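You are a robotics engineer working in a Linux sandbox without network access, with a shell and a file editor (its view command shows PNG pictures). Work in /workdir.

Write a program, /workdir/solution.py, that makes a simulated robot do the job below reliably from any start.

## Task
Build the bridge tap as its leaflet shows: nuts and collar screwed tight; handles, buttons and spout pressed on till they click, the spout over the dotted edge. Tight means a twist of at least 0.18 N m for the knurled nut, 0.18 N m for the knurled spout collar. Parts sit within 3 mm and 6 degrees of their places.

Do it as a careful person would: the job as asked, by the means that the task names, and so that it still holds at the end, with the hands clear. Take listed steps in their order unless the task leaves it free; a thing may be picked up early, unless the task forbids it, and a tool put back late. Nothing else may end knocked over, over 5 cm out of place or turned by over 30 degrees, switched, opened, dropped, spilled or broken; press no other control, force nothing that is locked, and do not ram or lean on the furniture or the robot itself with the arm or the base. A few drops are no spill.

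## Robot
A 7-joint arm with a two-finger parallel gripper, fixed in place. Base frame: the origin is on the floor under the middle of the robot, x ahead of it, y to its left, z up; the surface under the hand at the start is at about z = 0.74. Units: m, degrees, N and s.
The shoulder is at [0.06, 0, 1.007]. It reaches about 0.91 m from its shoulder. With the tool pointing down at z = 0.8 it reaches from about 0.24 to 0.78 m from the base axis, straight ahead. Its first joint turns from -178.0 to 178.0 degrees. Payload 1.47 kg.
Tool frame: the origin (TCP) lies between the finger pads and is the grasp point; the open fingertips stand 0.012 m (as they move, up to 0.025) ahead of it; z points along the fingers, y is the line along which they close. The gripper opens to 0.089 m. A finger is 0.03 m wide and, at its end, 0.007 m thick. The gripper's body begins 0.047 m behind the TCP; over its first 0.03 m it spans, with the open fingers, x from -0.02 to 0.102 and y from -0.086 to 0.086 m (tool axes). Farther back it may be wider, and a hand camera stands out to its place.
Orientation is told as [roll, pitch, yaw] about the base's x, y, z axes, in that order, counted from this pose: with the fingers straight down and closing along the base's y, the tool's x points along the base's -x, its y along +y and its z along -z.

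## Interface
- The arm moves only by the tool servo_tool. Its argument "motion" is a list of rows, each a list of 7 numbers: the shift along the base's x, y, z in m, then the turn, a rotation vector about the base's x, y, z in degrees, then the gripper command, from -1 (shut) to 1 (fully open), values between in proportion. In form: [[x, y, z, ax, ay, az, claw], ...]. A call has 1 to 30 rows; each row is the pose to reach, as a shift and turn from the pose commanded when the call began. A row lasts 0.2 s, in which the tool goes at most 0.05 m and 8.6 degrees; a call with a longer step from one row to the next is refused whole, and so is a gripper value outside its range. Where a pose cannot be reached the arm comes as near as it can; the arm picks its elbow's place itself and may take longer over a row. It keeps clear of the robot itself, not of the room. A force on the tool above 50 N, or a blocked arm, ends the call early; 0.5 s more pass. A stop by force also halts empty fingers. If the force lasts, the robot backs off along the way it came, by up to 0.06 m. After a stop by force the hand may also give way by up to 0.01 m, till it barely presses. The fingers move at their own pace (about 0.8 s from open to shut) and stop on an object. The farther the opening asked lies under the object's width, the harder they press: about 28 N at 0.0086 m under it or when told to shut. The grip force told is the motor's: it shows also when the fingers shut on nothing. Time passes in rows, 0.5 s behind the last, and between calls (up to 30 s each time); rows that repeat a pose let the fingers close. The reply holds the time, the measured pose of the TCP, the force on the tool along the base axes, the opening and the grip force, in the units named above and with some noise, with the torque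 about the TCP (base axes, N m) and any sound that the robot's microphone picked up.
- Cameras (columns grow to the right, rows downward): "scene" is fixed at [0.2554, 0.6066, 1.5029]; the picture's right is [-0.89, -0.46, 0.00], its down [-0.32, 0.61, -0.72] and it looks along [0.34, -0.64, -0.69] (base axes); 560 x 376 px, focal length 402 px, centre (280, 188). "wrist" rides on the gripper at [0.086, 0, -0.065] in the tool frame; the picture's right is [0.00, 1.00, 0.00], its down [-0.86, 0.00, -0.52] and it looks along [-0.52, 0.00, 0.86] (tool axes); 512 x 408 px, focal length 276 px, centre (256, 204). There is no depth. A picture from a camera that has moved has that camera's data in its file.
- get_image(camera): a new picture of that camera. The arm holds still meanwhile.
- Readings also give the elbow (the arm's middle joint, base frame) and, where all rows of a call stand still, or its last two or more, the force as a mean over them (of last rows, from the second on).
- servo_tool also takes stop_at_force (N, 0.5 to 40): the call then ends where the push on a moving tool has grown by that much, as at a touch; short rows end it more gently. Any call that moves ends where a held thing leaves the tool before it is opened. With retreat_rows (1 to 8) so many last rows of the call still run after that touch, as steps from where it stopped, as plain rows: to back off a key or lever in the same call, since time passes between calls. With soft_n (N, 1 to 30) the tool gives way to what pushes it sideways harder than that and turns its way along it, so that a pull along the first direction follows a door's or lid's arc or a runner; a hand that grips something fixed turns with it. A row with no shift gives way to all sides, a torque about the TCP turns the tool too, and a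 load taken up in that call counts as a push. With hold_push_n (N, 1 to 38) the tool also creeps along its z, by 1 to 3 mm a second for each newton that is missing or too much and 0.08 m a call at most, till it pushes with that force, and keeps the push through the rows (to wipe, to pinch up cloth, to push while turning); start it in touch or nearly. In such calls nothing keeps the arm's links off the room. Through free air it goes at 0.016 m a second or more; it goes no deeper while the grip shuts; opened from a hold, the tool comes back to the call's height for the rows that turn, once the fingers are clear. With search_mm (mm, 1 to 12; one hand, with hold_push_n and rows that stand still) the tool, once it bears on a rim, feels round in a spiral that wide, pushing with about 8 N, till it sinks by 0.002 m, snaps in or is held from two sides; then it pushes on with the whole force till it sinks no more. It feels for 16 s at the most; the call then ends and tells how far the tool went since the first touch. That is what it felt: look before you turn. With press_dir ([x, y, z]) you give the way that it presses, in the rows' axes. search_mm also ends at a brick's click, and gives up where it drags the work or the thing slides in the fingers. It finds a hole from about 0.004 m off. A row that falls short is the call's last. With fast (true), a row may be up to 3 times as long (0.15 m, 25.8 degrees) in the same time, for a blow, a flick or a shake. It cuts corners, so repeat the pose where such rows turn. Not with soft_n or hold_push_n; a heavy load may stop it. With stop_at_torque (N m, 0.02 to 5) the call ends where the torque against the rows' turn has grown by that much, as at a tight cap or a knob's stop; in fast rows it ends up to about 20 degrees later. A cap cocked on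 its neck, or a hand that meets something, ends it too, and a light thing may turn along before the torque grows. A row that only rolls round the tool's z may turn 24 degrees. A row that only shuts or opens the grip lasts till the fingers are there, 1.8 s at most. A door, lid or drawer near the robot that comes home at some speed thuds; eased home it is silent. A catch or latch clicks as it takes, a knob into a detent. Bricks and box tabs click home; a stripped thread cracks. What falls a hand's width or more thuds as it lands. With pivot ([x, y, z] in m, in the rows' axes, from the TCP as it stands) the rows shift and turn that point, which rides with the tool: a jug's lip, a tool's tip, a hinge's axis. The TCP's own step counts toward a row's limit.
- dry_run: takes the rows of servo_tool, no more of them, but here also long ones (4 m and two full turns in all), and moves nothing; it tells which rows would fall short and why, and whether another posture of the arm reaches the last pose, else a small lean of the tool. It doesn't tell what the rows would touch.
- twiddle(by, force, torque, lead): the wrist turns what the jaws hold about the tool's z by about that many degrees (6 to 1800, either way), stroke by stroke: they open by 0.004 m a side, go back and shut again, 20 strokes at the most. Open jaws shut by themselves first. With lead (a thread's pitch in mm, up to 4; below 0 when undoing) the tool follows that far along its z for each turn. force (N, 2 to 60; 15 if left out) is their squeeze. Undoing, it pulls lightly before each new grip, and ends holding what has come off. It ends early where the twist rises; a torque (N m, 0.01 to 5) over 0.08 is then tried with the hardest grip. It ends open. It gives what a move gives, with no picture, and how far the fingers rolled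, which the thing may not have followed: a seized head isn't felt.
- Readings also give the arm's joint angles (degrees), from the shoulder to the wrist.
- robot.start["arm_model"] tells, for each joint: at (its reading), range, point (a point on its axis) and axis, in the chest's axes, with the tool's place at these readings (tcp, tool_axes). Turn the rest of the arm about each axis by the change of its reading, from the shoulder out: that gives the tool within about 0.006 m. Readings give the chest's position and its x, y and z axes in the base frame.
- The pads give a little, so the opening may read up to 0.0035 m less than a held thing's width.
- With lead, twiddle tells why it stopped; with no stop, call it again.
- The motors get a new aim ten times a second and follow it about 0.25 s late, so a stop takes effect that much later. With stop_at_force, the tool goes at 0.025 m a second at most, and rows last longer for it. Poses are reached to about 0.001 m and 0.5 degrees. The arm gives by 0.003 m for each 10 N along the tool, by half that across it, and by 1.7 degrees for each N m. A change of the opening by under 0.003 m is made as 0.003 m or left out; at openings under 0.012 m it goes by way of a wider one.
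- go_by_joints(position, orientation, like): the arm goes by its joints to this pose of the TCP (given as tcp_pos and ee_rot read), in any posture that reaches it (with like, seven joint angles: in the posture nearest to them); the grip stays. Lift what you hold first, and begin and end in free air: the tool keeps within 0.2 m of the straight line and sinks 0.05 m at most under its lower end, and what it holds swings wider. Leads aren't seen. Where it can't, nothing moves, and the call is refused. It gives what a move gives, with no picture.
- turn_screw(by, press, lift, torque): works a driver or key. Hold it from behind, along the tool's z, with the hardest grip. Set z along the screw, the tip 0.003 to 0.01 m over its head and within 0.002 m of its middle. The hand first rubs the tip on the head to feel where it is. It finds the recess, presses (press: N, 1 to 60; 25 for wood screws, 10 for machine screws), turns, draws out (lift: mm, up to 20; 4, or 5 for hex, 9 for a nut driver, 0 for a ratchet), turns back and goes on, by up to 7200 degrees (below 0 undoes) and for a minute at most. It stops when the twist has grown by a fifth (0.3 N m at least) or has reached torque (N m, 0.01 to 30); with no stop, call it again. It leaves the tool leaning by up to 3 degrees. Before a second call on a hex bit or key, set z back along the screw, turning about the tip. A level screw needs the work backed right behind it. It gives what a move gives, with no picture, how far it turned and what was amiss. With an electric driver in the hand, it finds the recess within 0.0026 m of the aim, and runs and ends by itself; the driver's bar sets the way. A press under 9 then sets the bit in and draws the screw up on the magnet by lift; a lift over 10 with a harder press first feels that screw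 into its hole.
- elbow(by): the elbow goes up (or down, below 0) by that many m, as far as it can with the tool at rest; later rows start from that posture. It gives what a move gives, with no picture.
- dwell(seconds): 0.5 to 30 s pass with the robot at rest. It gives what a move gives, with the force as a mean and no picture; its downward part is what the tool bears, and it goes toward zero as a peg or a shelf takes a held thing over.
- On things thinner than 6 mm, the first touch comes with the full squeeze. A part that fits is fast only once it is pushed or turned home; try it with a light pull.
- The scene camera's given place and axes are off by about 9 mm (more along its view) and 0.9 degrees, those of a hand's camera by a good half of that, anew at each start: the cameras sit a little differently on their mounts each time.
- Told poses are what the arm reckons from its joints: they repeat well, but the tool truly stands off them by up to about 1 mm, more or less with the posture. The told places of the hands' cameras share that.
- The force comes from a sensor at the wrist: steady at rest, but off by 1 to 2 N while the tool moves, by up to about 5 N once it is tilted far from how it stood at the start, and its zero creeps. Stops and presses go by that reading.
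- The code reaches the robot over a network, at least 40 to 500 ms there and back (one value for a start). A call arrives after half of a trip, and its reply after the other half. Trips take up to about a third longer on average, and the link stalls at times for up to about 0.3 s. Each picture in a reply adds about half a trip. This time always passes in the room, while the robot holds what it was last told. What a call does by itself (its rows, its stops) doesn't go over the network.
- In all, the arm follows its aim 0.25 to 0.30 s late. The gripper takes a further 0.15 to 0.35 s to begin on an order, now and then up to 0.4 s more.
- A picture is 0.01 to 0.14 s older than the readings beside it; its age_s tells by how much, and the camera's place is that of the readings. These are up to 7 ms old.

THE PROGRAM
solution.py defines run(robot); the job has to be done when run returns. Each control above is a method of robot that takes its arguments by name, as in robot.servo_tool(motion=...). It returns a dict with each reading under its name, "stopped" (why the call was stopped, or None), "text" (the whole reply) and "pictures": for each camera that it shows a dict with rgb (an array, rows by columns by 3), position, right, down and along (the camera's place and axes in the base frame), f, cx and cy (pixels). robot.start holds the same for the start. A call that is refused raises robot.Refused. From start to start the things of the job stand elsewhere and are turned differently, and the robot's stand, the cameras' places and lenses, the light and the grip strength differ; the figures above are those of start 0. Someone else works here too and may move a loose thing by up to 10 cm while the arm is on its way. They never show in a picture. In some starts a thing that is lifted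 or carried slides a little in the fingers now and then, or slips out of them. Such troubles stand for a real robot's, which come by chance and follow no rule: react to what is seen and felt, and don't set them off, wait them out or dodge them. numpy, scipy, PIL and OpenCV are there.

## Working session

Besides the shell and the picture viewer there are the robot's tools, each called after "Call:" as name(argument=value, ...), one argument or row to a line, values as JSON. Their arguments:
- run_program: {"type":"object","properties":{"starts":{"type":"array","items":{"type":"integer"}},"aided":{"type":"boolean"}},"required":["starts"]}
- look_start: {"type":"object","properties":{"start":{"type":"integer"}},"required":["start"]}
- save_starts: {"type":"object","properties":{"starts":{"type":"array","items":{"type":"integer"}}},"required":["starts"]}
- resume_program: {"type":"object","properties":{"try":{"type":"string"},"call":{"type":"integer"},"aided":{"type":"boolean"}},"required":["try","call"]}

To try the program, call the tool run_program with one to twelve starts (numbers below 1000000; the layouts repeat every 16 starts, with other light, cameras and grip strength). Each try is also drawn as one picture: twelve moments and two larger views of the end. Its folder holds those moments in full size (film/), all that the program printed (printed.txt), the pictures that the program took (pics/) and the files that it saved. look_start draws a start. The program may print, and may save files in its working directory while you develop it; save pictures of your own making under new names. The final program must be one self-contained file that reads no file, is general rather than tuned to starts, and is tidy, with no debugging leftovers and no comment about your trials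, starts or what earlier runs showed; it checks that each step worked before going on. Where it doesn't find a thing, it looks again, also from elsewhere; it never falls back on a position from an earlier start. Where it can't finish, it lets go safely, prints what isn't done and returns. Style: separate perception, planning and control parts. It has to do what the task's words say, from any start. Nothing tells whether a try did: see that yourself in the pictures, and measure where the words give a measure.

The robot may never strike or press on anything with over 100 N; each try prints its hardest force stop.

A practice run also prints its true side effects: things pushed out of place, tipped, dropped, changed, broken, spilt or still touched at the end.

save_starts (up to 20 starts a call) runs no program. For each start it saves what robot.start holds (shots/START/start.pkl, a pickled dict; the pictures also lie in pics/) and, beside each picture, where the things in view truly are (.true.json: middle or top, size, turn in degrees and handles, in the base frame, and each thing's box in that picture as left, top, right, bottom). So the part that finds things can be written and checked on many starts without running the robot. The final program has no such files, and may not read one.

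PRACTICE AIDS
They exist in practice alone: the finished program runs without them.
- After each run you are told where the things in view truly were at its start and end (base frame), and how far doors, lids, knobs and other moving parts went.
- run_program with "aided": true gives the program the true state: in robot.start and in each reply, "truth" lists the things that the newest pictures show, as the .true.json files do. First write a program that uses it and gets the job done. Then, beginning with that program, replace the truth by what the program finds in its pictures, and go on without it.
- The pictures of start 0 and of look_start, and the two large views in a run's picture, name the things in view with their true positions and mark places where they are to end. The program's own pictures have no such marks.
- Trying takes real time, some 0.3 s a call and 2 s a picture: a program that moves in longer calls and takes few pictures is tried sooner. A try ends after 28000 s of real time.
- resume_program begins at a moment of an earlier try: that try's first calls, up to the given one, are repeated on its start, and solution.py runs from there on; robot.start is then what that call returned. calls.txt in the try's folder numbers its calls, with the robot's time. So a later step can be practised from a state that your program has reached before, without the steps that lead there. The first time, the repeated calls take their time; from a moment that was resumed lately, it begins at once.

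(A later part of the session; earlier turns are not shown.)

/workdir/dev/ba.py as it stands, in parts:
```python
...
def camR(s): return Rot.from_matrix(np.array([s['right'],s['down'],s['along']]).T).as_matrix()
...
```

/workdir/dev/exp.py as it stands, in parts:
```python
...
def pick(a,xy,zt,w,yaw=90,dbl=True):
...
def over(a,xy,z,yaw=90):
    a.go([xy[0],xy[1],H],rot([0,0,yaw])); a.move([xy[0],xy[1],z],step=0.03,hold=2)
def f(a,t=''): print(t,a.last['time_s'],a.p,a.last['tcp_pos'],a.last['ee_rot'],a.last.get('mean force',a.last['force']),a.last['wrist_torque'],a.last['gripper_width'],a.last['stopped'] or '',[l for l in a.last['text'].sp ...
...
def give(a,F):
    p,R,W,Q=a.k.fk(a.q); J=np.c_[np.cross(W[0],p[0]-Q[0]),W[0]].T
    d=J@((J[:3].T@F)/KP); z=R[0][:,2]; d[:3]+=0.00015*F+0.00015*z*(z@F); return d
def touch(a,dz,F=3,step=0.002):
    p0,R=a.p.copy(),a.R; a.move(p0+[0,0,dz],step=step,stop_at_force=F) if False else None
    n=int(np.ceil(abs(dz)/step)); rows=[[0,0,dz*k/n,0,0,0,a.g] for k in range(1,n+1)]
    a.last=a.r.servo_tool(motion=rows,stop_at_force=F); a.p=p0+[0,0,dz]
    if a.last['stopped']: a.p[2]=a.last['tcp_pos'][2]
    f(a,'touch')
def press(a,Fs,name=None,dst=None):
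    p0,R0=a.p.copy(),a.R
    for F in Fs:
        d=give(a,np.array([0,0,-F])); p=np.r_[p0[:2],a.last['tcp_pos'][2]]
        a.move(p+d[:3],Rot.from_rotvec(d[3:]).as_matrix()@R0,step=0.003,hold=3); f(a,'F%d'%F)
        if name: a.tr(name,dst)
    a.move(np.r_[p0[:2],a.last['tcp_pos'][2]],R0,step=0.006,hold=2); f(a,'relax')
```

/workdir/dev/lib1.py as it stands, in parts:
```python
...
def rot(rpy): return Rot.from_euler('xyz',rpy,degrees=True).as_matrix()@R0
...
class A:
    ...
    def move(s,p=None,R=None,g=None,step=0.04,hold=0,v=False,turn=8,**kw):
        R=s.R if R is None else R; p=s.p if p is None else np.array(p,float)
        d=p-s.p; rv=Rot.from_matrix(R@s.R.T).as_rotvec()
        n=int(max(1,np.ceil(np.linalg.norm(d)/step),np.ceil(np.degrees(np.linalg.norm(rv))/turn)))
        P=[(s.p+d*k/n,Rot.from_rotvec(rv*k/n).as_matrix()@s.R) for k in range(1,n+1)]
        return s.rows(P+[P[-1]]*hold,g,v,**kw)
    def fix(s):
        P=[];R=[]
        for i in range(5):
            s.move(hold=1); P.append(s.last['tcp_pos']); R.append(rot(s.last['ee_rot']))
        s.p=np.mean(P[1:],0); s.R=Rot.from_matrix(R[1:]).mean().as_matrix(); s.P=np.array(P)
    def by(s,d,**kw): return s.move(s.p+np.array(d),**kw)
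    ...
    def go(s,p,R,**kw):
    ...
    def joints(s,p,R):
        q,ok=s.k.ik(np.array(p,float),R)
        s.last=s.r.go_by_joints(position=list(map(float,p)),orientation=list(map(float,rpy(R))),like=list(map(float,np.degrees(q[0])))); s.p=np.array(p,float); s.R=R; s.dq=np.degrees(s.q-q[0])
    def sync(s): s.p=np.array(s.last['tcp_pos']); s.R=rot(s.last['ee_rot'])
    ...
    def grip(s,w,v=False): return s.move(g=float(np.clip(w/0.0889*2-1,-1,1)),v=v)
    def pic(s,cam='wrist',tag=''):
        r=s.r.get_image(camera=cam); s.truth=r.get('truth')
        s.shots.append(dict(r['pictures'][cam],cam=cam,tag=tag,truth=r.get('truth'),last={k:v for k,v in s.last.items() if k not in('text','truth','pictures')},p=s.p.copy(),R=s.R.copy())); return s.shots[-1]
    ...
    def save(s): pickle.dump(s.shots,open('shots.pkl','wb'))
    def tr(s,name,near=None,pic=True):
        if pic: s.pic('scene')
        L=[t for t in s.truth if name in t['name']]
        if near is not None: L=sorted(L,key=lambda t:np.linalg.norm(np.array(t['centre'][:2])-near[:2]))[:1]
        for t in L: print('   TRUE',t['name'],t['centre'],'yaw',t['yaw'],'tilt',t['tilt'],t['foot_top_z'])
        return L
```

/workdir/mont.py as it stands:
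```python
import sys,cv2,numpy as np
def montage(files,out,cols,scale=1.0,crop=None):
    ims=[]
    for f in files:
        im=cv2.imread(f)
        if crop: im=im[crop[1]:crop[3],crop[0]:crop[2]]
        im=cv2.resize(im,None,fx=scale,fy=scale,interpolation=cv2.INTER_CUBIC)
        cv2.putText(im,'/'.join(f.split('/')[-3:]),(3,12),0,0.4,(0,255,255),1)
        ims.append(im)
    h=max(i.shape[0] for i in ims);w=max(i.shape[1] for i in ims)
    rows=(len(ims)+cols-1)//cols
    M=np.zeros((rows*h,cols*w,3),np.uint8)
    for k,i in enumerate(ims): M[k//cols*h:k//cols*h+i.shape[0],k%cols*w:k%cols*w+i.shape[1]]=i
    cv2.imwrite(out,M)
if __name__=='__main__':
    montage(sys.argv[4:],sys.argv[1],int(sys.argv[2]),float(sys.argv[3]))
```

```bash
cd /workdir; d=$(ls -d runs/* | tail -1); echo $d; cat $d/log.txt | cut -c1-420 | sed 's/the force on the tool changed.*/TOUCH/; s/| stops so far.*N//; s/\[[^]]*\] //'; tail -1 $d/calls.txt;  python3 mont.py v/a.png 4 0.9 $(ls $d/pics/*wrist.png | tail -n 12)
```

```text
runs/012_start2
shroud
 t: 538.4 | p: | r: [0.1, 0.0, -89.9] | force: [0.3, -0.8, 0.1] | mean force: [0.01, -0.57, 0.16] | tq: [0.11, 0.02, 0.0] | w: 0.0428 | gf: 28.0 
touch 553.8 [0.6407, 0.0397, 0.8787] [0.2, 0.0, -179.8] [0.2, -0.2, 0.9] [0.03, 0.03, 0.0] 0.0428 stopped in row 29: TOUCH
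   TRUE valve shroud yaw 108.0 tilt 0 [0.852, 0.879]
F6 555.8 [0.6403, 0.0398, 0.8787] [0.1, 0.2, -179.8] [0.54, -0.33, 5.52] [0.1, 0.07, 0.0] 0.0428  
   TRUE valve shroud yaw 107.0 tilt 0 [0.852, 0.879]
F12 557.8 [0.6403, 0.0398, 0.8786] [0.1, 0.1, -179.8] [0.7, -0.35, 10.16] [-0.11, 0.05, 0.02] 0.0428  
   TRUE valve shroud yaw 107.0 tilt 0 [0.852, 0.879]
relax 559.6 [0.6402, 0.0398, 0.8786] [0.1, 0.0, -179.8] [0.52, -0.08, 0.84] [0.01, 0.07, 0.0] 0.0428  
   TRUE valve shroud yaw 107.0 tilt 0 [0.852, 0.879]
shroud
 t: 579.4 | p: | r: [0.0, 0.0, -180.0] | force: [-0.5, -0.1, 2.0] | mean force: [0.02, -0.15, 0.47] | tq: [0.04, 0.03, -0.01] | w: 0.0439 | gf: 27.3 
touch 592.9 [0.6403, -0.14, 0.8795] [0.0, 0.0, -180.0] [0.2, 0.1, 0.4] [-0.06, -0.03, 0.0] 0.0439 stopped in row 28: TOUCH
   TRUE valve shroud yaw -179.0 tilt 0 [0.852, 0.879]
F6 594.9 [0.6401, -0.1399, 0.8795] [0.1, 0.2, -180.0] [-0.52, -0.35, 5.44] [0.04, 0.07, -0.01] 0.0439  
   TRUE valve shroud yaw -180.0 tilt 0 [0.852, 0.879]
F12 597.0 [0.6399, -0.1397, 0.8795] [0.1, 0.0, 180.0] [-0.78, -0.1, 10.18] [0.17, 0.04, 0.06] 0.0439  
   TRUE valve shroud yaw -180.0 tilt 0 [0.852, 0.879]
relax 598.8 [0.6398, -0.1399, 0.8794] [0.1, 0.0, 180.0] [0.48, -0.07, 0.57] [-0.05, 0.03, -0.01] 0.0439  
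   TRUE valve shroud yaw -180.0 tilt 0 [0.852, 0.879]
handle
 t: 618.6 | p: | r: [0.0, 0.0, -125.1] | force: [0.4, -0.3, 2.3] | mean force: [0.18, -0.15, 2.1] | tq: [0.03, 0.06, -0.02] | w: 0.0221 | gf: 27.9 
touch 628.1 [0.6403, 0.0394, 0.9434] [-0.2, -0.1, -179.8] [-0.4, -0.7, -0.5] [0.02, -0.01, -0.01] 0.0221 stopped in row 6: TOUCH
   TRUE cross handle yaw 90.0 tilt 2 [0.894, 0.924]
F6 630.1 [0.6389, 0.0394, 0.9402] [-0.2, 0.1, -179.8] [1.58, -0.41, -0.31] [-0.06, -0.02, 0.0] 0.0221  
   TRUE cross handle yaw 90.0 tilt 0 [0.891, 0.92]
F12 632.3 [0.6385, 0.0396, 0.9331] [-0.1, -0.5, -179.8] [2.15, -1.06, 0.14] [-0.03, -0.02, -0.01] 0.0221  
   TRUE cross handle yaw 90.0 tilt 3 [0.883, 0.914]
F18 634.7 [0.6388, 0.0397, 0.9317] [-0.1, 0.1, -179.8] [1.21, -1.18, 12.86] [-0.1, 0.08, -0.01] 0.0221  
   TRUE cross handle yaw 90.0 tilt 0 [0.883, 0.911]
F24 636.7 [0.6395, 0.0398, 0.9306] [0.0, -0.3, -179.8] [0.0, -1.31, 18.64] [-0.03, 0.04, 0.01] 0.0221  ['heard: snap']
   TRUE cross handle yaw 90.0 tilt 0 [0.882, 0.91]
F30 638.7 [0.6395, 0.0397, 0.9305] [0.0, 0.1, -179.8] [-1.71, -0.97, 25.54] [-0.05, 0.07, -0.01] 0.0221  
   TRUE cross handle yaw 90.0 tilt 0 [0.882, 0.91]
F36 640.7 [0.6396, 0.0397, 0.9303] [-0.1, -0.1, -179.8] [-1.46, -0.89, 30.15] [-0.1, 0.05, -0.01] 0.0221  
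   TRUE cross handle yaw 90.0 tilt 0 [0.882, 0.91]
relax 643.1 [0.6397, 0.0398, 0.9304] [0.0, -0.2, -179.8] [-0.9, -1.74, -0.37] [-0.01, 0.05, 0.0] 0.0221  
   TRUE cross handle yaw 90.0 tilt 0 [0.882, 0.91]
handle
 t: 662.7 | p: | r: [0.0, 0.2, 89.9] | force: [0.0, -0.4, 0.7] | mean force: [0.2, -0.26, 0.64] | tq: [-0.01, 0.05, 0.01] | w: 0.0221 | gf: 27.7 
touch 674.4 [0.6399, -0.14, 0.9318] [0.1, 0.3, 179.6] [-0.2, 0.1, 0.7] [-0.01, -0.03, 0.0] 0.0221 stopped in row 12: TOUCH
   TRUE cross handle yaw 0.0 tilt 0 [0.883, 0.911]
F6 676.4 [0.6396, -0.1402, 0.9317] [-0.1, 0.3, 179.7] [0.36, 0.28, 4.96] [-0.07, -0.02, 0.0] 0.0221  
   TRUE cross handle yaw 0.0 tilt 0 [0.883, 0.911]
F12 678.4 [0.6396, -0.1401, 0.9317] [0.0, 0.3, 179.7] [0.15, -0.06, 9.7] [-0.02, 0.01, 0.01] 0.0221  
   TRUE cross handle yaw 0.0 tilt 0 [0.883, 0.911]
F18 680.4 [0.6397, -0.1402, 0.9316] [-0.1, 0.3, 179.7] [0.16, 0.23, 15.39] [-0.01, 0.03, 0.01] 0.0221  
   TRUE cross handle yaw 0.0 tilt 0 [0.883, 0.911]
F24 682.4 [0.6398, -0.1401, 0.9315] [0.0, 0.5, 179.7] [-0.81, 0.04, 20.49] [0.0, 0.06, 0.01] 0.0221  
   TRUE cross handle yaw 0.0 tilt 0 [0.883, 0.911]
F30 684.4 [0.6399, -0.1401, 0.9314] [-0.1, 0.4, 179.7] [-0.48, 0.37, 24.95] [-0.07, 0.05, 0.0] 0.0221  
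   TRUE cross handle yaw 0.0 tilt 0 [0.883, 0.911]
F36 686.5 [0.6397, -0.1403, 0.9305] [0.0, 0.6, 179.7] [-0.39, 0.51, 29.01] [-0.01, 0.02, 0.01] 0.0221  ['heard: snap']
   TRUE cross handle yaw 0.0 tilt 0 [0.882, 0.91]
relax 688.8 [0.6398, -0.1403, 0.9306] [0.0, 0.1, 179.7] [0.13, 0.01, 0.36] [0.01, -0.05, 0.0] 0.0221  
   TRUE cross handle yaw 0.0 tilt 0 [0.882, 0.91]
button
 t: 708.3 | p: | r: [-0.2, 0.0, 90.1] | force: [0.2, 0.0, 0.1] | mean force: [0.3, -0.07, 0.03] | tq: [-0.02, 0.04, 0.0] | w: 0.0207 | gf: 27.7 
touch 719.7 [0.6401, 0.04, 0.9396] [0.0, 0.2, 179.8] [-0.1, -0.3, -0.2] [0.02, 0.02, 0.01] 0.0207 stopped in row 10: TOUCH
   TRUE red index button yaw 61.0 tilt 0 [0.908, 0.924]
F6 721.7 [0.6399, 0.0396, 0.9368] [0.0, -0.2, -179.7] [2.49, -0.14, 1.28] [-0.09, -0.01, 0.0] 0.0207  
   TRUE red index button yaw 62.0 tilt 0 [0.905, 0.921]
F12 723.9 [0.6401, 0.0398, 0.9366] [0.0, 0.2, -179.7] [-0.36, -0.07, 10.61] [-0.07, 0.07, 0.01] 0.0207  
   TRUE red index button yaw 62.0 tilt 0 [0.905, 0.921]
F18 725.9 [0.6399, 0.0397, 0.9356] [-0.1, 0.0, -179.6] [2.04, 0.0, 14.05] [-0.07, -0.04, 0.02] 0.0207  ['heard: snap']
   TRUE red index button yaw 61.0 tilt 0 [0.904, 0.92]
F24 727.9 [0.6398, 0.0398, 0.9356] [-0.1, 0.2, -179.7] [-0.78, -0.57, 21.65] [-0.07, 0.09, 0.0] 0.0207  
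   TRUE red index button yaw 61.0 tilt 0 [0.904, 0.92]
F30 729.9 [0.6398, 0.0398, 0.9356] [-0.1, 0.3, -179.7] [-0.52, -0.67, 26.63] [-0.04, 0.09, 0.03] 0.0207  
   TRUE red index button yaw 61.0 tilt 0 [0.904, 0.92]
relax 732.2 [0.6399, 0.0397, 0.9356] [-0.1, 0.0, -179.6] [0.65, 0.13, 1.48] [-0.03, 0.03, 0.0] 0.0207  
   TRUE red index button yaw 61.0 tilt 0 [0.904, 0.92]
button
 t: 751.2 | p: | r: [0.3, 0.0, -89.9] | force: [0.5, 0.2, 0.2] | mean force: [0.38, 0.18, 0.15] | tq: [-0.04, 0.08, 0.0] | w: 0.0207 | gf: 28.1 
touch 763.1 [0.6407, -0.14, 0.9364] [0.2, 0.0, 179.9] [-0.2, 0.2, 0.5] [-0.06, 0.01, 0.0] 0.0207 stopped in row 12: TOUCH
   TRUE blue index button yaw -119.0 tilt 0 [0.905, 0.921]
F6 765.1 [0.6402, -0.14, 0.9363] [0.3, 0.3, 179.9] [0.43, 0.24, 5.03] [-0.05, 0.05, 0.0] 0.0207  
   TRUE blue index button yaw -119.0 tilt 0 [0.905, 0.921]
F12 767.1 [0.6403, -0.1401, 0.9362] [0.1, 0.0, 179.9] [0.31, -0.12, 10.63] [-0.07, 0.02, 0.0] 0.0207  
   TRUE blue index button yaw -119.0 tilt 0 [0.905, 0.921]
F18 769.1 [0.6402, -0.1401, 0.9361] [0.2, 0.3, 179.9] [0.48, 0.17, 15.37] [-0.07, 0.05, 0.0] 0.0207  
   TRUE blue index button yaw -119.0 tilt 0 [0.905, 0.921]
F24 771.1 [0.6404, -0.1402, 0.9351] [0.3, 0.1, 179.9] [1.38, -0.81, 19.27] [-0.07, 0.09, 0.01] 0.0207  ['heard: snap']
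   TRUE blue index button yaw -119.0 tilt 0 [0.904, 0.92]
F30 773.2 [0.6402, -0.1401, 0.9351] [0.2, 0.5, 179.9] [1.89, -1.06, 25.77] [0.06, 0.04, 0.01] 0.0207  
   TRUE blue index button yaw -120.0 tilt 0 [0.904, 0.92]
relax 775.4 [0.6402, -0.1402, 0.9351] [0.1, 0.3, 179.9] [2.95, -1.46, 0.27] [-0.05, 0.0, 0.01] 0.0207  
   TRUE blue index button yaw -120.0 tilt 0 [0.904, 0.92]
394 778.0 s get_image
```

View /workdir/v/a.png

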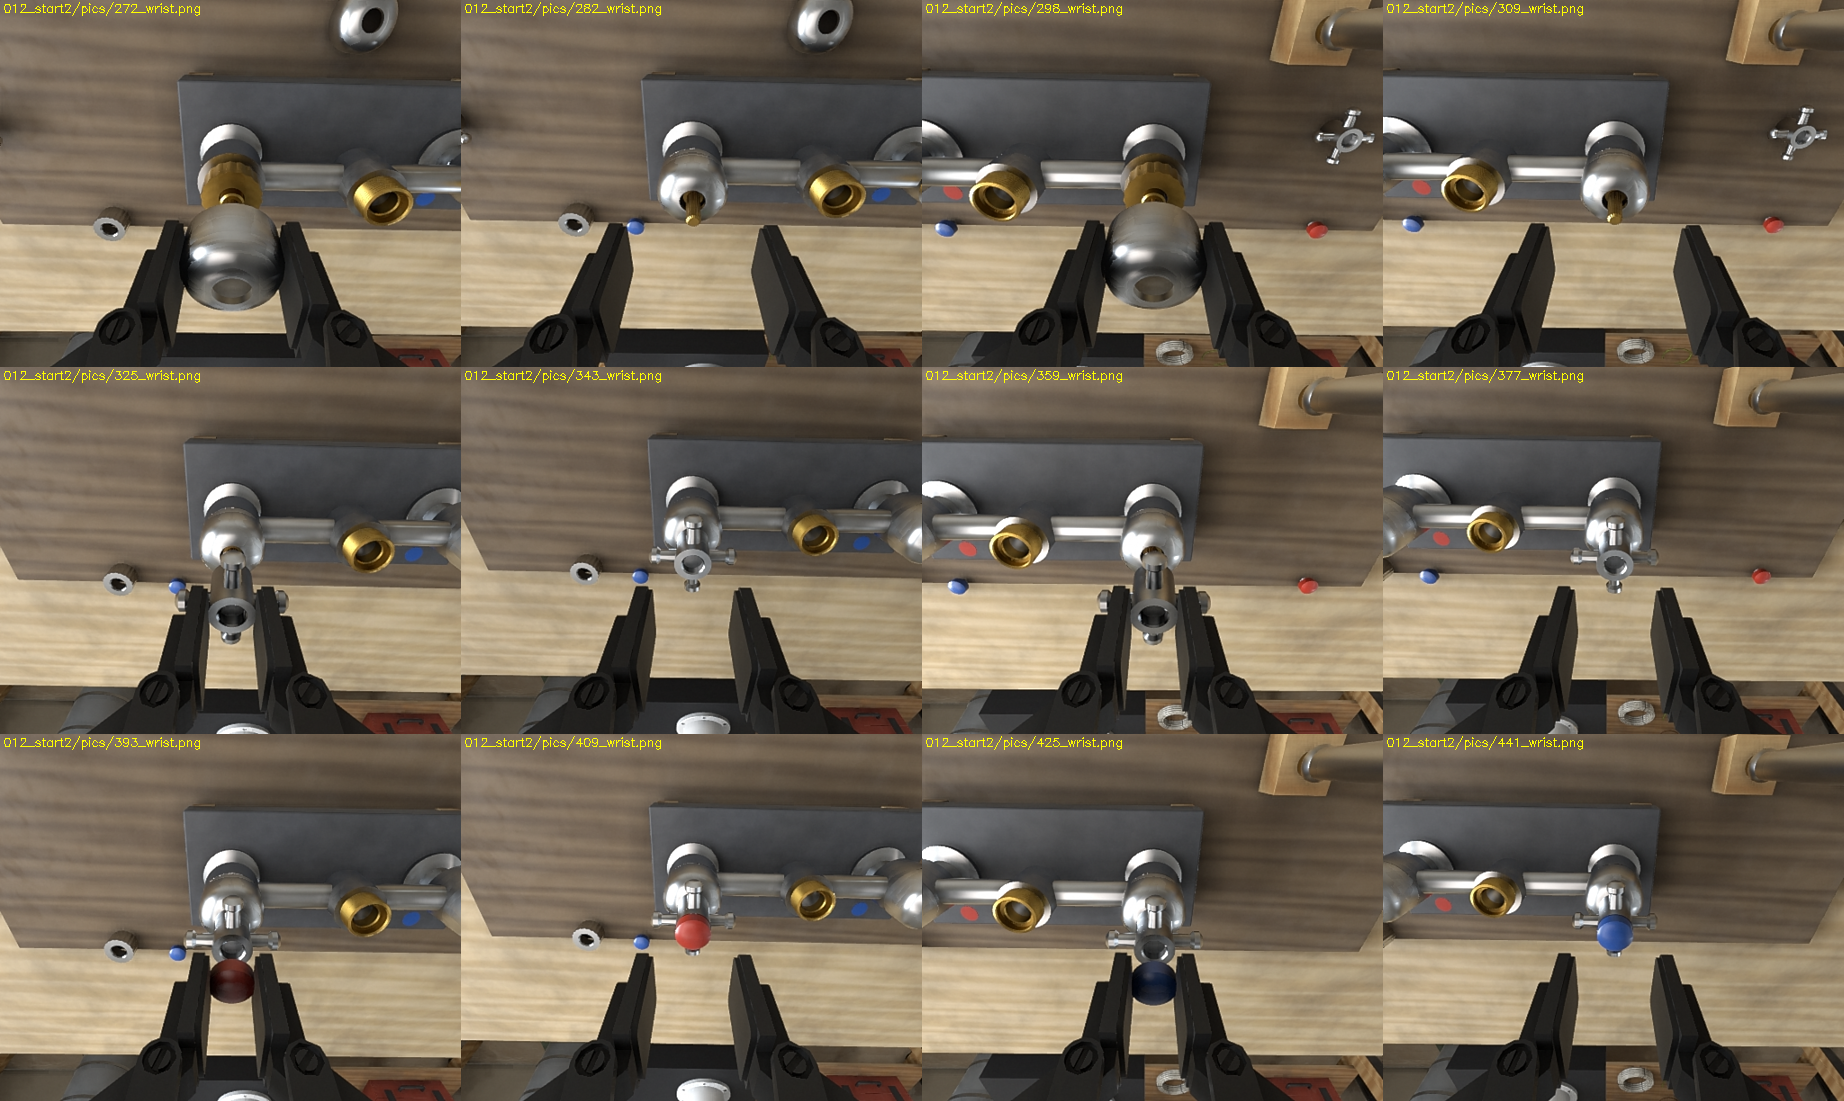

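```bash
cd /workdir
cat > solution.py <<'E'
import sys; sys.path.insert(0,'/workdir/dev')
from exp import *
def run(robot):
    sys.stdout=open('log.txt','w',buffering=1)
    a=A(robot); a.fix(); a.by([0,0,.06]);  a.fix()
    MID=np.array([.64,-.05])
    a.go([.62,.15,1.02],rot([0,0,90])); a.grip(.034)
    R=Rot.from_rotvec([0,-12,0],degrees=True).as_matrix()@rot([0,0,90]); R=Rot.from_rotvec([0,-12,0],degrees=True).as_matrix()@rot([0,0,20])
    a.joints([.6,.2,1.02],rot([0,0,20])); 
    R=rot([0,-14,12]); p=np.array([.788,.125,.746])-R[:,2]*.0245; p[2]+=.002
    a.go([.72,.15,.86],R); a.move(p,hold=2); a.grip(0,v=True); a.by([-.05,0,.06]); q=p-[.788,.125,.746]+[.66,.2,.7585]; a.move(q+[0,0,.03]); a.move(q,hold=2); a.grip(.034); a.by([0,0,.05]); t=a.tr('bush')[0]
    print('bush'); pick(a,t['centre'],.752+.005,.022,90,True); over(a,MID,.876+.005+.028,180); a.pic(tag='bush')
    touch(a,-.015,2,.001);a.tr('bush'); press(a,[6]); a.grip(.035); a.by([0,0,.04]); a.pic(tag='on'); a.tr('bush',None,False)
    print('collar'); pick(a,[0.528,0.177],.752+.008,.036,90,False); over(a,MID,.882+.008+.028,180); a.pic(tag='collar')
    touch(a,-.025);a.tr('collar'); a.tr('bush',None,False)
    for i in range(7):
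        a.last=robot.twiddle(by=360,force=20,lead=1.5,torque=0.25); a.sync(); f(a); a.tr('collar')
        if a.last['stopped']: break
    a.by([0,0,.06]); a.pic(); a.by([0,0,.08]); a.fix()
    print('spout'); a.joints([.55,-.2,1.1],rot([0,0,-40]))
    az=np.degrees(np.arctan2(-.26,.668)); R=rot([0,-45,az]); G=np.array([.728,-.26,.895]); p=G-R[:,2]*.012
    a.grip(.05); a.go(p-R[:,2]*.12,R); a.move(hold=3); a.pic(tag='spout'); a.move(p,step=.02,hold=3); a.pic(tag='spout'); a.grip(0,v=True); a.by([0,0,.05],step=.01,hold=3); f(a); a.pic(tag='spout'); a.tr('swan',None,False)
    a.by([-.07,0,.09]); Z=Rot.from_rotvec([0,0,-90],degrees=True).as_matrix(); R2=Z@R
    a.go(np.r_[MID,.895+.135]-R2[:,2]*.012,R2); a.move(hold=3); f(a); a.pic(tag='spout'); a.tr('swan')
    touch(a,-.06); a.tr('swan'); press(a,[6,12,18,24,30,36,42],'swan'); a.grip(.05); a.by(-R2[:,2]*.08); a.pic(); a.tr('swan')
    a.save()
E
```

```text
(no output)
```

Call:
resume_program(
  try="runs/012_start2",
  call=394,
  aided=true,
)

```text
start 2: the program ran to its end; ended at 1050 s after 117 calls; force stops 0; side effects: none; picture: runs/013_start2/film.png
truly, at the start (base frame, m): valve seat middle [0.597, 0.212, 0.757], turned -136.0 degrees; red tap cartridge middle [0.579, -0.286, 0.779], turned 89.0 degrees; valve shroud middle [0.624, 0.13, 0.765], turned -162.0 degrees; valve seat middle [0.597, -0.222, 0.757], turned 11.0 degrees; blue tap cartridge middle [0.519, 0.242, 0.779], turned -178.0 degrees; valve shroud middle [0.734, -0.059, 0.765], turned -180.0 degrees; spout bush middle [0.788, 0.125, 0.746], turned -120.0 degrees; knurled nut middle [0.566, 0.305, 0.758], turned -5.0 degrees; cross handle middle [0.646, 0.279, 0.766], turned 145.0 degrees; red index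 button middle [0.524, -0.34, 0.76], turned -29.0 degrees; knurled nut middle [0.533, -0.032, 0.758], turned 142.0 degrees; cross handle middle [0.645, -0.315, 0.766], turned -90.0 degrees; blue index button middle [0.518, 0.107, 0.76], turned -29.0 degrees; knurled spout collar middle [0.528, 0.177, 0.762], turned 130.0 degrees; swan neck spout middle [0.728, -0.315, 0.863], turned 0.0 degrees; tap body middle [0.64, -0.05, 0.814], turned -90.0 degrees
truly, at the end (base frame, m): valve shroud middle [0.64, 0.04, 0.865], turned 107.0 degrees; valve shroud middle [0.64, -0.14, 0.865], turned -180.0 degrees; spout bush middle [0.788, 0.125, 0.746], turned -120.0 degrees; cross handle middle [0.64, 0.04, 0.896], turned 90.0 degrees; red index button middle [0.64, 0.04, 0.912], turned 61.0 degrees; cross handle middle [0.64, -0.14, 0.896], turned 0.0 degrees; blue index button middle [0.64, -0.14, 0.912], turned -120.0 degrees; knurled spout collar middle [0.64, -0.05, 0.876], turned -135.0 degrees; swan neck spout middle [0.489, -0.072, 0.759], turned 11.0 degrees; tap body middle [0.64, -0.05, 0.814], turned -90.0 degrees; tap kit board middle [0.64, -0.05, 0.808], turned -90.0 degrees; tap leaflet middle [0.928, 0.035, 0.873], turned -87.0 degrees
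```

```bash
cd /workdir; d=$(ls -d runs/* | tail -1); echo $d; cat $d/log.txt | cut -c1-420 | sed 's/the force on the tool changed.*/TOUCH/; s/| stops so far.*N//; /^F/s/\[[^]]*\] //'; tail -1 $d/calls.txt;  python3 mont.py v/a.png 4 0.9 $(ls $d/pics/*wrist.png | tail -n 9) $(ls $d/pics/*scene.png | tail -n 1)
```

```text
runs/013_start2
no ik [0.72 0.15 0.86] [ -0. -14.  12.]
 t: 804.5 | p: [0.7698, 0.1279, 0.7868] | r: [-0.2, -0.1, 20.0] | force: [0.0, 0.2, 0.6] | tq: [-0.03, 0.02, -0.01] | w: 0.0347 | gf: 0.1 | out of reach, approached as far as the arm can: row 8 (row 8: joint 7 at its end (1 is at the shoulder); short by 0.02 m and 0.0 degrees) 
 t: 806.1 | p: [0.7698, 0.1282, 0.7869] | r: [-0.2, -0.1, 20.1] | force: [0.3, 0.1, 0.5] | mean force: [0.35, 0.15, 0.44] | tq: [-0.03, 0.07, -0.02] | w: 0.0 | gf: 22.4 
   TRUE spout bush [0.788, 0.125, 0.746] yaw -120.0 tilt 0 [0.74, 0.752]
bush
 t: 830.2 | p: [0.7609, 0.1192, 0.8917] | r: [-0.1, 0.2, -179.9] | force: [0.1, 0.0, 0.0] | tq: [-0.02, 0.03, -0.01] | w: 0.034 | gf: 0.0 | out of reach, approached as far as the arm can: row 5 (row 5: the arm is stretched; short by 0.007 m and 0.0 degrees) 
 t: 832.8 | p: [0.7725, 0.1219, 0.8377] | r: [0.1, 0.9, -180.0] | force: [0.2, -0.1, 0.6] | tq: [0.0, 0.04, -0.02] | w: 0.034 | gf: 0.1 | out of reach, approached as far as the arm can: row 4 (row 4: joint 3, 5 at its end (1 is at the shoulder); short by 0.019 m and 0.0 degrees) 
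 t: 838.0 | p: [0.7703, 0.1218, 0.8569] | r: [0.2, 1.1, -180.0] | force: [0.5, -0.4, 0.4] | tq: [0.05, 0.09, -0.01] | w: 0.034 | gf: 0.1 | out of reach, approached as far as the arm can: row 2 (row 2: joint 3, 5 at its end (1 is at the shoulder); short by 0.02 m and 0.0 degrees) 
 t: 840.2 | p: [0.7686, 0.1214, 0.8559] | r: [-0.6, 0.1, 108.0] | force: [0.0, -0.2, -0.1] | tq: [0.02, 0.02, 0.0] | w: 0.034 | gf: 0.1 | out of reach, approached as far as the arm can: row 5 (row 5: the arm is stretched; short by 0.002 m and 18.0 degrees) 
 t: 841.4 | p: [0.7717, 0.1219, 0.8373] | r: [-0.7, 0.2, 108.1] | force: [0.5, -0.1, 0.0] | tq: [0.01, 0.08, -0.02] | w: 0.034 | gf: 0.0 | out of reach, approached as far as the arm can: row 2 (row 2: the arm is stretched; short by 0.02 m and 0.0 degrees) 
 t: 843.1 | p: [0.7717, 0.1219, 0.8372] | r: [-0.7, 0.2, 108.1] | force: [0.3, -0.4, 0.1] | mean force: [0.33, -0.3, -0.05] | tq: [0.06, 0.05, -0.01] | w: 0.0 | gf: 22.7 
 t: 844.1 | p: [0.7729, 0.122, 0.8404] | r: [-1.0, 0.2, 108.1] | force: [0.2, 0.0, 0.4] | tq: [-0.02, 0.05, -0.02] | w: 0.0 | gf: 23.3 | out of reach, approached as far as the arm can: row 1 (row 1: the arm is stretched; short by 0.011 m and 0.0 degrees) 
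touch 854.2 [ 0.64   -0.05    0.9006] [0.6405, -0.0502, 0.9006] [0.0, 0.2, 179.9] [-0.2, -0.2, 0.7] [0.04, 0.0, 0.0] 0.0 stopped in row 11: TOUCH
F6 856.2 [0.6397, -0.0504, 0.9007] [0.0, 0.5, 179.9] [2.75, -0.6, 4.65] [0.05, 0.01, 0.0] 0.0  
relax 857.6 [ 0.64   -0.05    0.9007] [0.6397, -0.0504, 0.9006] [0.0, 0.3, 179.9] [0.4, -0.27, 0.74] [0.06, 0.04, -0.01] 0.0  
collar
 t: 877.6 | p: [0.5283, 0.177, 0.7844] | r: [-0.1, -0.1, 90.2] | force: [0.6, -0.4, 0.5] | mean force: [0.57, -0.29, 0.33] | tq: [0.03, 0.12, -0.02] | w: 0.0354 | gf: 27.5 
touch 889.3 [ 0.64  -0.05   0.903] [0.6397, -0.051, 0.903] [0.0, -0.3, 179.9] [0.6, -0.1, 0.5] [0.0, 0.17, 0.0] 0.0347 stopped in row 10: TOUCH
   TRUE knurled spout collar [0.64, -0.05, 0.881] yaw -135.0 tilt 0 [0.87, 0.891]
 919.5 [ 0.6396 -0.0507  0.9011] [0.6396, -0.0507, 0.9011] [-0.2, -0.5, 179.9] [0.41, -0.26, 0.01] [0.05, 0.09, -0.01] 0.0524  
   TRUE knurled spout collar [0.64, -0.05, 0.879] yaw -135.0 tilt 0 [0.869, 0.89]
 949.8 [ 0.6403 -0.0506  0.8991] [0.6403, -0.0506, 0.8991] [-1.0, -1.2, 179.8] [0.29, -0.38, 0.23] [0.04, 0.05, -0.02] 0.0524  
   TRUE knurled spout collar [0.64, -0.05, 0.878] yaw -135.0 tilt 0 [0.867, 0.888]
 987.9 [ 0.6408 -0.0509  0.8975] [0.6408, -0.0509, 0.8975] [-0.9, -1.5, -179.9] [0.34, -0.13, 0.13] [0.02, 0.06, -0.01] 0.0524 the twist at the wrist rose to the torque asked for 
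   TRUE knurled spout collar [0.64, -0.05, 0.876] yaw -135.0 tilt 0 [0.866, 0.887]
spout
no ik [ 0.641  -0.2261  0.9883] [ -0.     -45.     -21.2671]
 t: 1010.7 | p: [0.7219, -0.2547, 0.9068] | r: [0.3, -0.4, -39.9] | force: [0.5, 1.7, 4.3] | mean force: [0.19, 0.85, 4.63] | tq: [0.08, -0.12, -0.06] | w: 0.0207 | gf: 27.8 
 t: 1012.0 | p: [0.7208, -0.2552, 0.9176] | r: [0.8, -0.4, -39.8] | force: [3.1, 0.3, -1.4] | tq: [0.28, -0.32, 0.0] | w: 0.0207 | gf: 27.9 | out of reach, approached as far as the arm can: row 3 (row 3: the arm is stretched; short by 0.009 m and 0.0 degrees) 
 1012.0 [ 0.7208 -0.2552  0.9176] [0.7208, -0.2552, 0.9176] [0.8, -0.4, -39.8] [3.1, 0.3, -1.4] [0.28, -0.32, 0.0] 0.0207  
   TRUE swan neck spout [0.731, -0.316, 0.874] yaw 1.0 tilt 1 [0.765, 0.983]
 1019.3 [ 0.6431 -0.0421  1.0385] [0.6406, -0.0432, 1.04] [-0.2, -44.9, -111.8] [-0.28, -0.26, -2.09] [0.08, -0.1, 0.0] 0.0204  
   TRUE swan neck spout [0.583, -0.092, 1.051] yaw -53.0 tilt 48 [0.934, 1.168]
touch 1026.6 [ 0.6431 -0.0421  0.9785] [0.6412, -0.0429, 0.9799] [-0.2, -44.9, -111.8] [-0.2, -0.2, -2.6] [0.04, -0.07, 0.0] 0.0204  
   TRUE swan neck spout [0.583, -0.092, 0.991] yaw -53.0 tilt 48 [0.874, 1.108]
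F6 1028.4 [0.6399, -0.043, 0.9785] [-1.0, -45.1, -111.3] [-0.48, -0.23, -2.14] [0.06, -0.12, 0.02] 0.0204  
   TRUE swan neck spout [0.582, -0.092, 0.99] yaw -53.0 tilt 48 [0.873, 1.107]
F12 1030.4 [0.6395, -0.0425, 0.9732] [-1.0, -45.1, -111.3] [-0.07, -0.2, -2.19] [0.06, -0.05, -0.03] 0.0204  
   TRUE swan neck spout [0.581, -0.092, 0.985] yaw -53.0 tilt 48 [0.867, 1.102]
F18 1032.6 [0.6387, -0.0427, 0.9649] [-1.0, -45.0, -111.3] [-0.08, -0.22, -2.31] [0.09, -0.05, -0.06] 0.0204  
   TRUE swan neck spout [0.581, -0.092, 0.976] yaw -53.0 tilt 48 [0.859, 1.093]
F24 1035.0 [0.6381, -0.043, 0.9534] [-1.8, -45.2, -110.7] [-0.19, -0.36, -2.49] [0.03, -0.05, -0.03] 0.0204  
   TRUE swan neck spout [0.58, -0.093, 0.965] yaw -52.0 tilt 48 [0.848, 1.083]
F30 1037.6 [0.6377, -0.0429, 0.9381] [-1.8, -45.2, -110.7] [-0.28, -0.64, -2.39] [0.11, -0.06, -0.05] 0.0204  
   TRUE swan neck spout [0.58, -0.092, 0.95] yaw -52.0 tilt 48 [0.833, 1.068]
F36 1040.6 [0.636, -0.0431, 0.9201] [-2.5, -45.3, -110.2] [-0.03, -0.55, -2.42] [0.07, -0.06, -0.01] 0.0204  
   TRUE swan neck spout [0.578, -0.093, 0.932] yaw -52.0 tilt 48 [0.815, 1.05]
F42 1043.8 [0.635, -0.0414, 0.9095] [-1.5, -45.4, -111.1] [-9.97, 3.41, 17.99] [-0.07, -0.14, -0.07] 0.0204  
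   TRUE swan neck spout [0.577, -0.09, 0.921] yaw -53.0 tilt 48 [0.804, 1.039]
relax 1046.0 [ 0.6431 -0.0421  0.9095] [0.6353, -0.0415, 0.9097] [-2.1, -45.2, -110.7] [-14.81, 3.39, 0.12] [0.04, 0.22, -0.11] 0.0204  
   TRUE swan neck spout [0.489, -0.072, 0.759] yaw 11.0 tilt 94 [0.734, 0.785]
511 1050.3 s get_image
```

View /workdir/v/a.png

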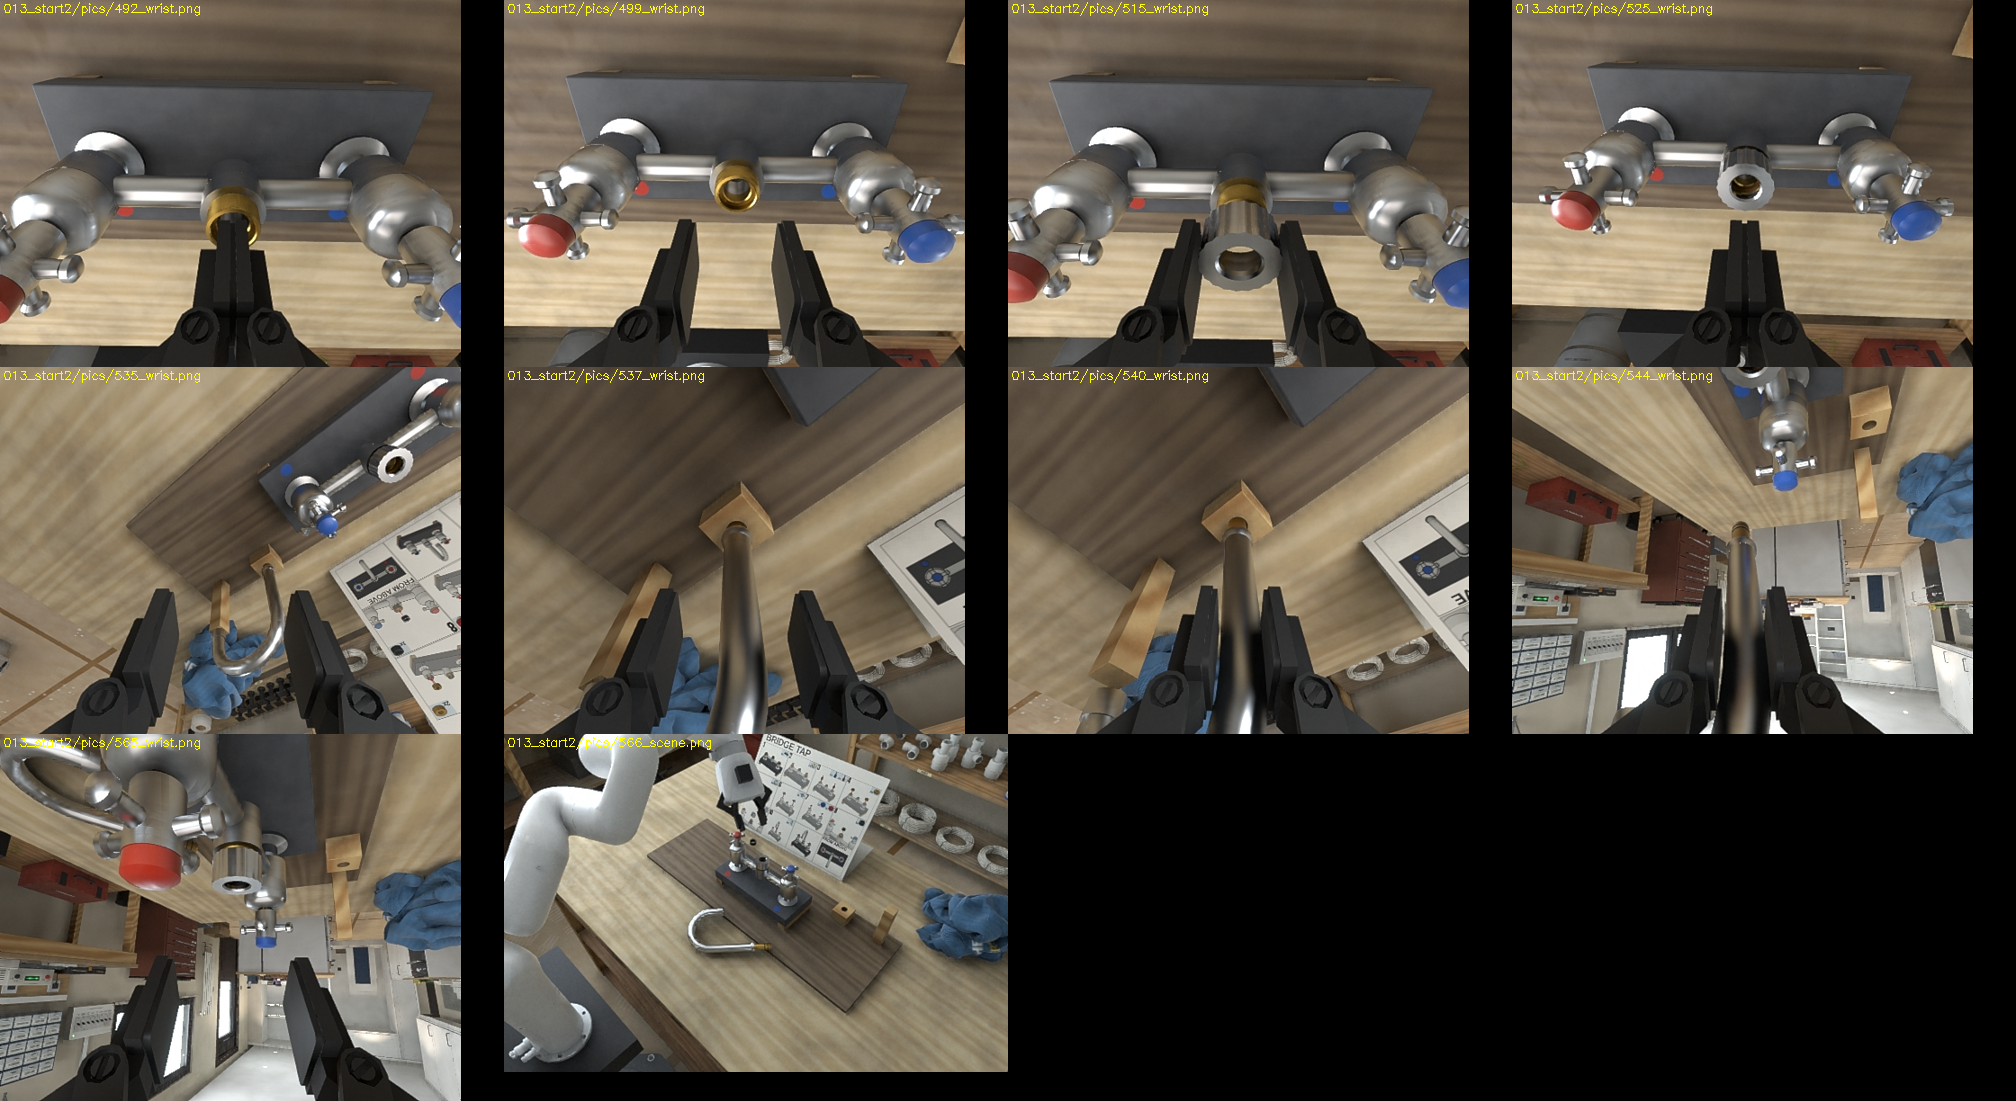

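```bash
cd /workdir
cat > solution.py <<'E'
import sys; sys.path.insert(0,'/workdir/dev')
from exp import *
def run(robot):
    sys.stdout=open('log.txt','w',buffering=1)
    a=A(robot); a.by([0,0,.05]); c=robot.start['pictures']['scene']; P=np.array(c['position'])+np.array(c['along'])*.55+np.array(c['down'])*.0
    P[2]-=0.09; print(P); az=np.degrees(np.arctan2(c['along'][1],c['along'][0]))
    for yaw,g in ((az-90,.0889),(az-90,0),(az+180,.0889),(az+180,.024),(az+180,0)):
        a.joints(P,rot([0,0,yaw])); a.grip(g); a.move(hold=3); a.pic('scene')
    for g in (0.01,0.024,0.036,0.044,0.06,0.0889):
        a.grip(g); a.go([.42,.1,.83],rot([0,0,90])); a.move(hold=2); a.pic()
    a.joints([.4,0,1.1],rot([0,0,90])); a.pic('scene'); print([t for s in a.shots for t in s['truth'] if 'board' in t['name'] or 'leaf' in t['name']][:3])
    a.save()
E
```

```text
(no output)
```

Call:
run_program(
  starts=[9],
  aided=true,
)

```text
start 9: the program ran to its end; ended at 56 s after 47 calls; force stops 0; side effects: none; picture: runs/014_start9/film.png
truly, at the start (base frame, m): valve seat middle [0.521, -0.116, 0.757], turned 119.0 degrees; red tap cartridge middle [0.551, -0.3, 0.779], turned 171.0 degrees; valve shroud middle [0.5, 0.24, 0.761], turned -100.0 degrees; valve seat middle [0.565, -0.18, 0.757], turned -90.0 degrees; blue tap cartridge middle [0.54, 0.027, 0.779], turned 99.0 degrees; valve shroud middle [0.748, -0.101, 0.765], turned -178.0 degrees; spout bush middle [0.797, 0.121, 0.746], turned -130.0 degrees; knurled nut middle [0.665, 0.26, 0.758], turned -52.0 degrees; cross handle middle [0.542, 0.119, 0.766], turned 7.0 degrees; red index button middle [0.437, -0.332, 0.749], turned 19.0 degrees; knurled nut middle [0.59, -0.35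, 0.758], turned -14.0 degrees; cross handle middle [0.642, -0.197, 0.766], turned 33.0 degrees; blue index button middle [0.664, 0.191, 0.76], turned 123.0 degrees; knurled spout collar middle [0.594, 0.243, 0.762], turned -57.0 degrees; swan neck spout middle [0.728, -0.265, 0.863], turned 0.0 degrees
truly, at the end (base frame, m): valve seat middle [0.521, -0.116, 0.757], turned 119.0 degrees; red tap cartridge middle [0.551, -0.3, 0.779], turned 171.0 degrees; valve shroud middle [0.5, 0.24, 0.761], turned -100.0 degrees; valve seat middle [0.565, -0.18, 0.757], turned -90.0 degrees; blue tap cartridge middle [0.54, 0.027, 0.779], turned 99.0 degrees; valve shroud middle [0.748, -0.101, 0.765], turned -178.0 degrees; spout bush middle [0.797, 0.121, 0.746], turned -130.0 degrees; knurled nut middle [0.665, 0.26, 0.758], turned -52.0 degrees; cross handle middle [0.542, 0.119, 0.766], turned 7.0 degrees; red index button middle [0.437, -0.332, 0.749], turned 19.0 degrees; knurled nut middle [0.59, -0.35, 0.758], turned -14.0 degrees; cross handle middle [0.642, -0.197, 0.766], turned 33.0 degrees; blue index button middle [0.664, 0.191, 0.76], turned 123.0 degrees; knurled spout collar middle [0.594, 0.243, 0.762], turned -57.0 degrees; swan neck spout middle [0.728, -0.265, 0.863], turned 0.0 degrees; tap body middle [0.64, 0.0, 0.814], turned -90.0 degrees
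```

```bash
cd /workdir; d=$(ls -d runs/* | tail -1); echo $d; cat $d/log.txt; grep -h -o '{"name": "tap leaflet[^}]*}' shots/10/pics/*scene.true.json; cat > dev/handov.py <<'E'
import sys; sys.path.insert(0,'/workdir/dev')
from ba import *
S=pickle.load(open(sys.argv[1],'rb'))
out=[]
for k,s in enumerate(S[:5]):
    R=rot(s['last']['ee_rot']); o=np.array(s['last']['tcp_pos']); u=R[:,0] if k<2 else R[:,1]
    a,b=np.meshgrid(np.arange(-.13,.14,.0007),np.arange(-.33,.05,.0007)); P=(o+a[...,None]*u+b[...,None]*R[:,2]-s['position'])@camR(s)
    im=cv2.remap(s['rgb'],(P[...,0]/P[...,2]*s['f']+279.5).astype('f4'),(P[...,1]/P[...,2]*s['f']+187.5).astype('f4'),cv2.INTER_CUBIC)
    im=(255*(im/255.)**0.6).astype('u1')
    for t in range(-320,140,20):
        c=int((t/1000+.13)/.0007); r=int((t/1000+.33)/.0007)
        im[::6,max(c,0)]=(255,255,0)
        if r<len(im): im[r,::6]=(255,255,0)
        if t%40==0: cv2.putText(im,str(t),(c-10,10),0,.35,(255,0,0)); cv2.putText(im,str(t),(0,r+4),0,.35,(255,0,0))
    out.append(im[...,::-1])
cv2.imwrite('/workdir/v/a.png',np.hstack(out))
E
python3 dev/handov.py $d/shots.pkl
```

```text
runs/014_start9
[0.4417 0.225  0.9489]
[{'name': 'tap kit board', 'centre': [0.64, 0.0, 0.808], 'size': [0.74, 0.25, 0.137], 'yaw': -90.0, 'tilt': 0, 'foot_top_z': [0.74, 0.877]}, {'name': 'tap kit board', 'centre': [0.64, 0.0, 0.808], 'size': [0.74, 0.25, 0.137], 'yaw': -90.0, 'tilt': 0, 'foot_top_z': [0.74, 0.877]}, {'name': 'tap kit board', 'centre': [0.64, 0.0, 0.808], 'size': [0.74, 0.25, 0.137], 'yaw': -90.0, 'tilt': 0, 'foot_top_z': [0.74, 0.877]}]
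{"name": "tap leaflet", "centre": [0.344, 0.293, 0.873], "size": [0.42, 0.193, 0.265], "yaw": 87.0, "tilt": 0, "foot_top_z": [0.74, 1.005], "box": [293, 41, 460, 236]}
```

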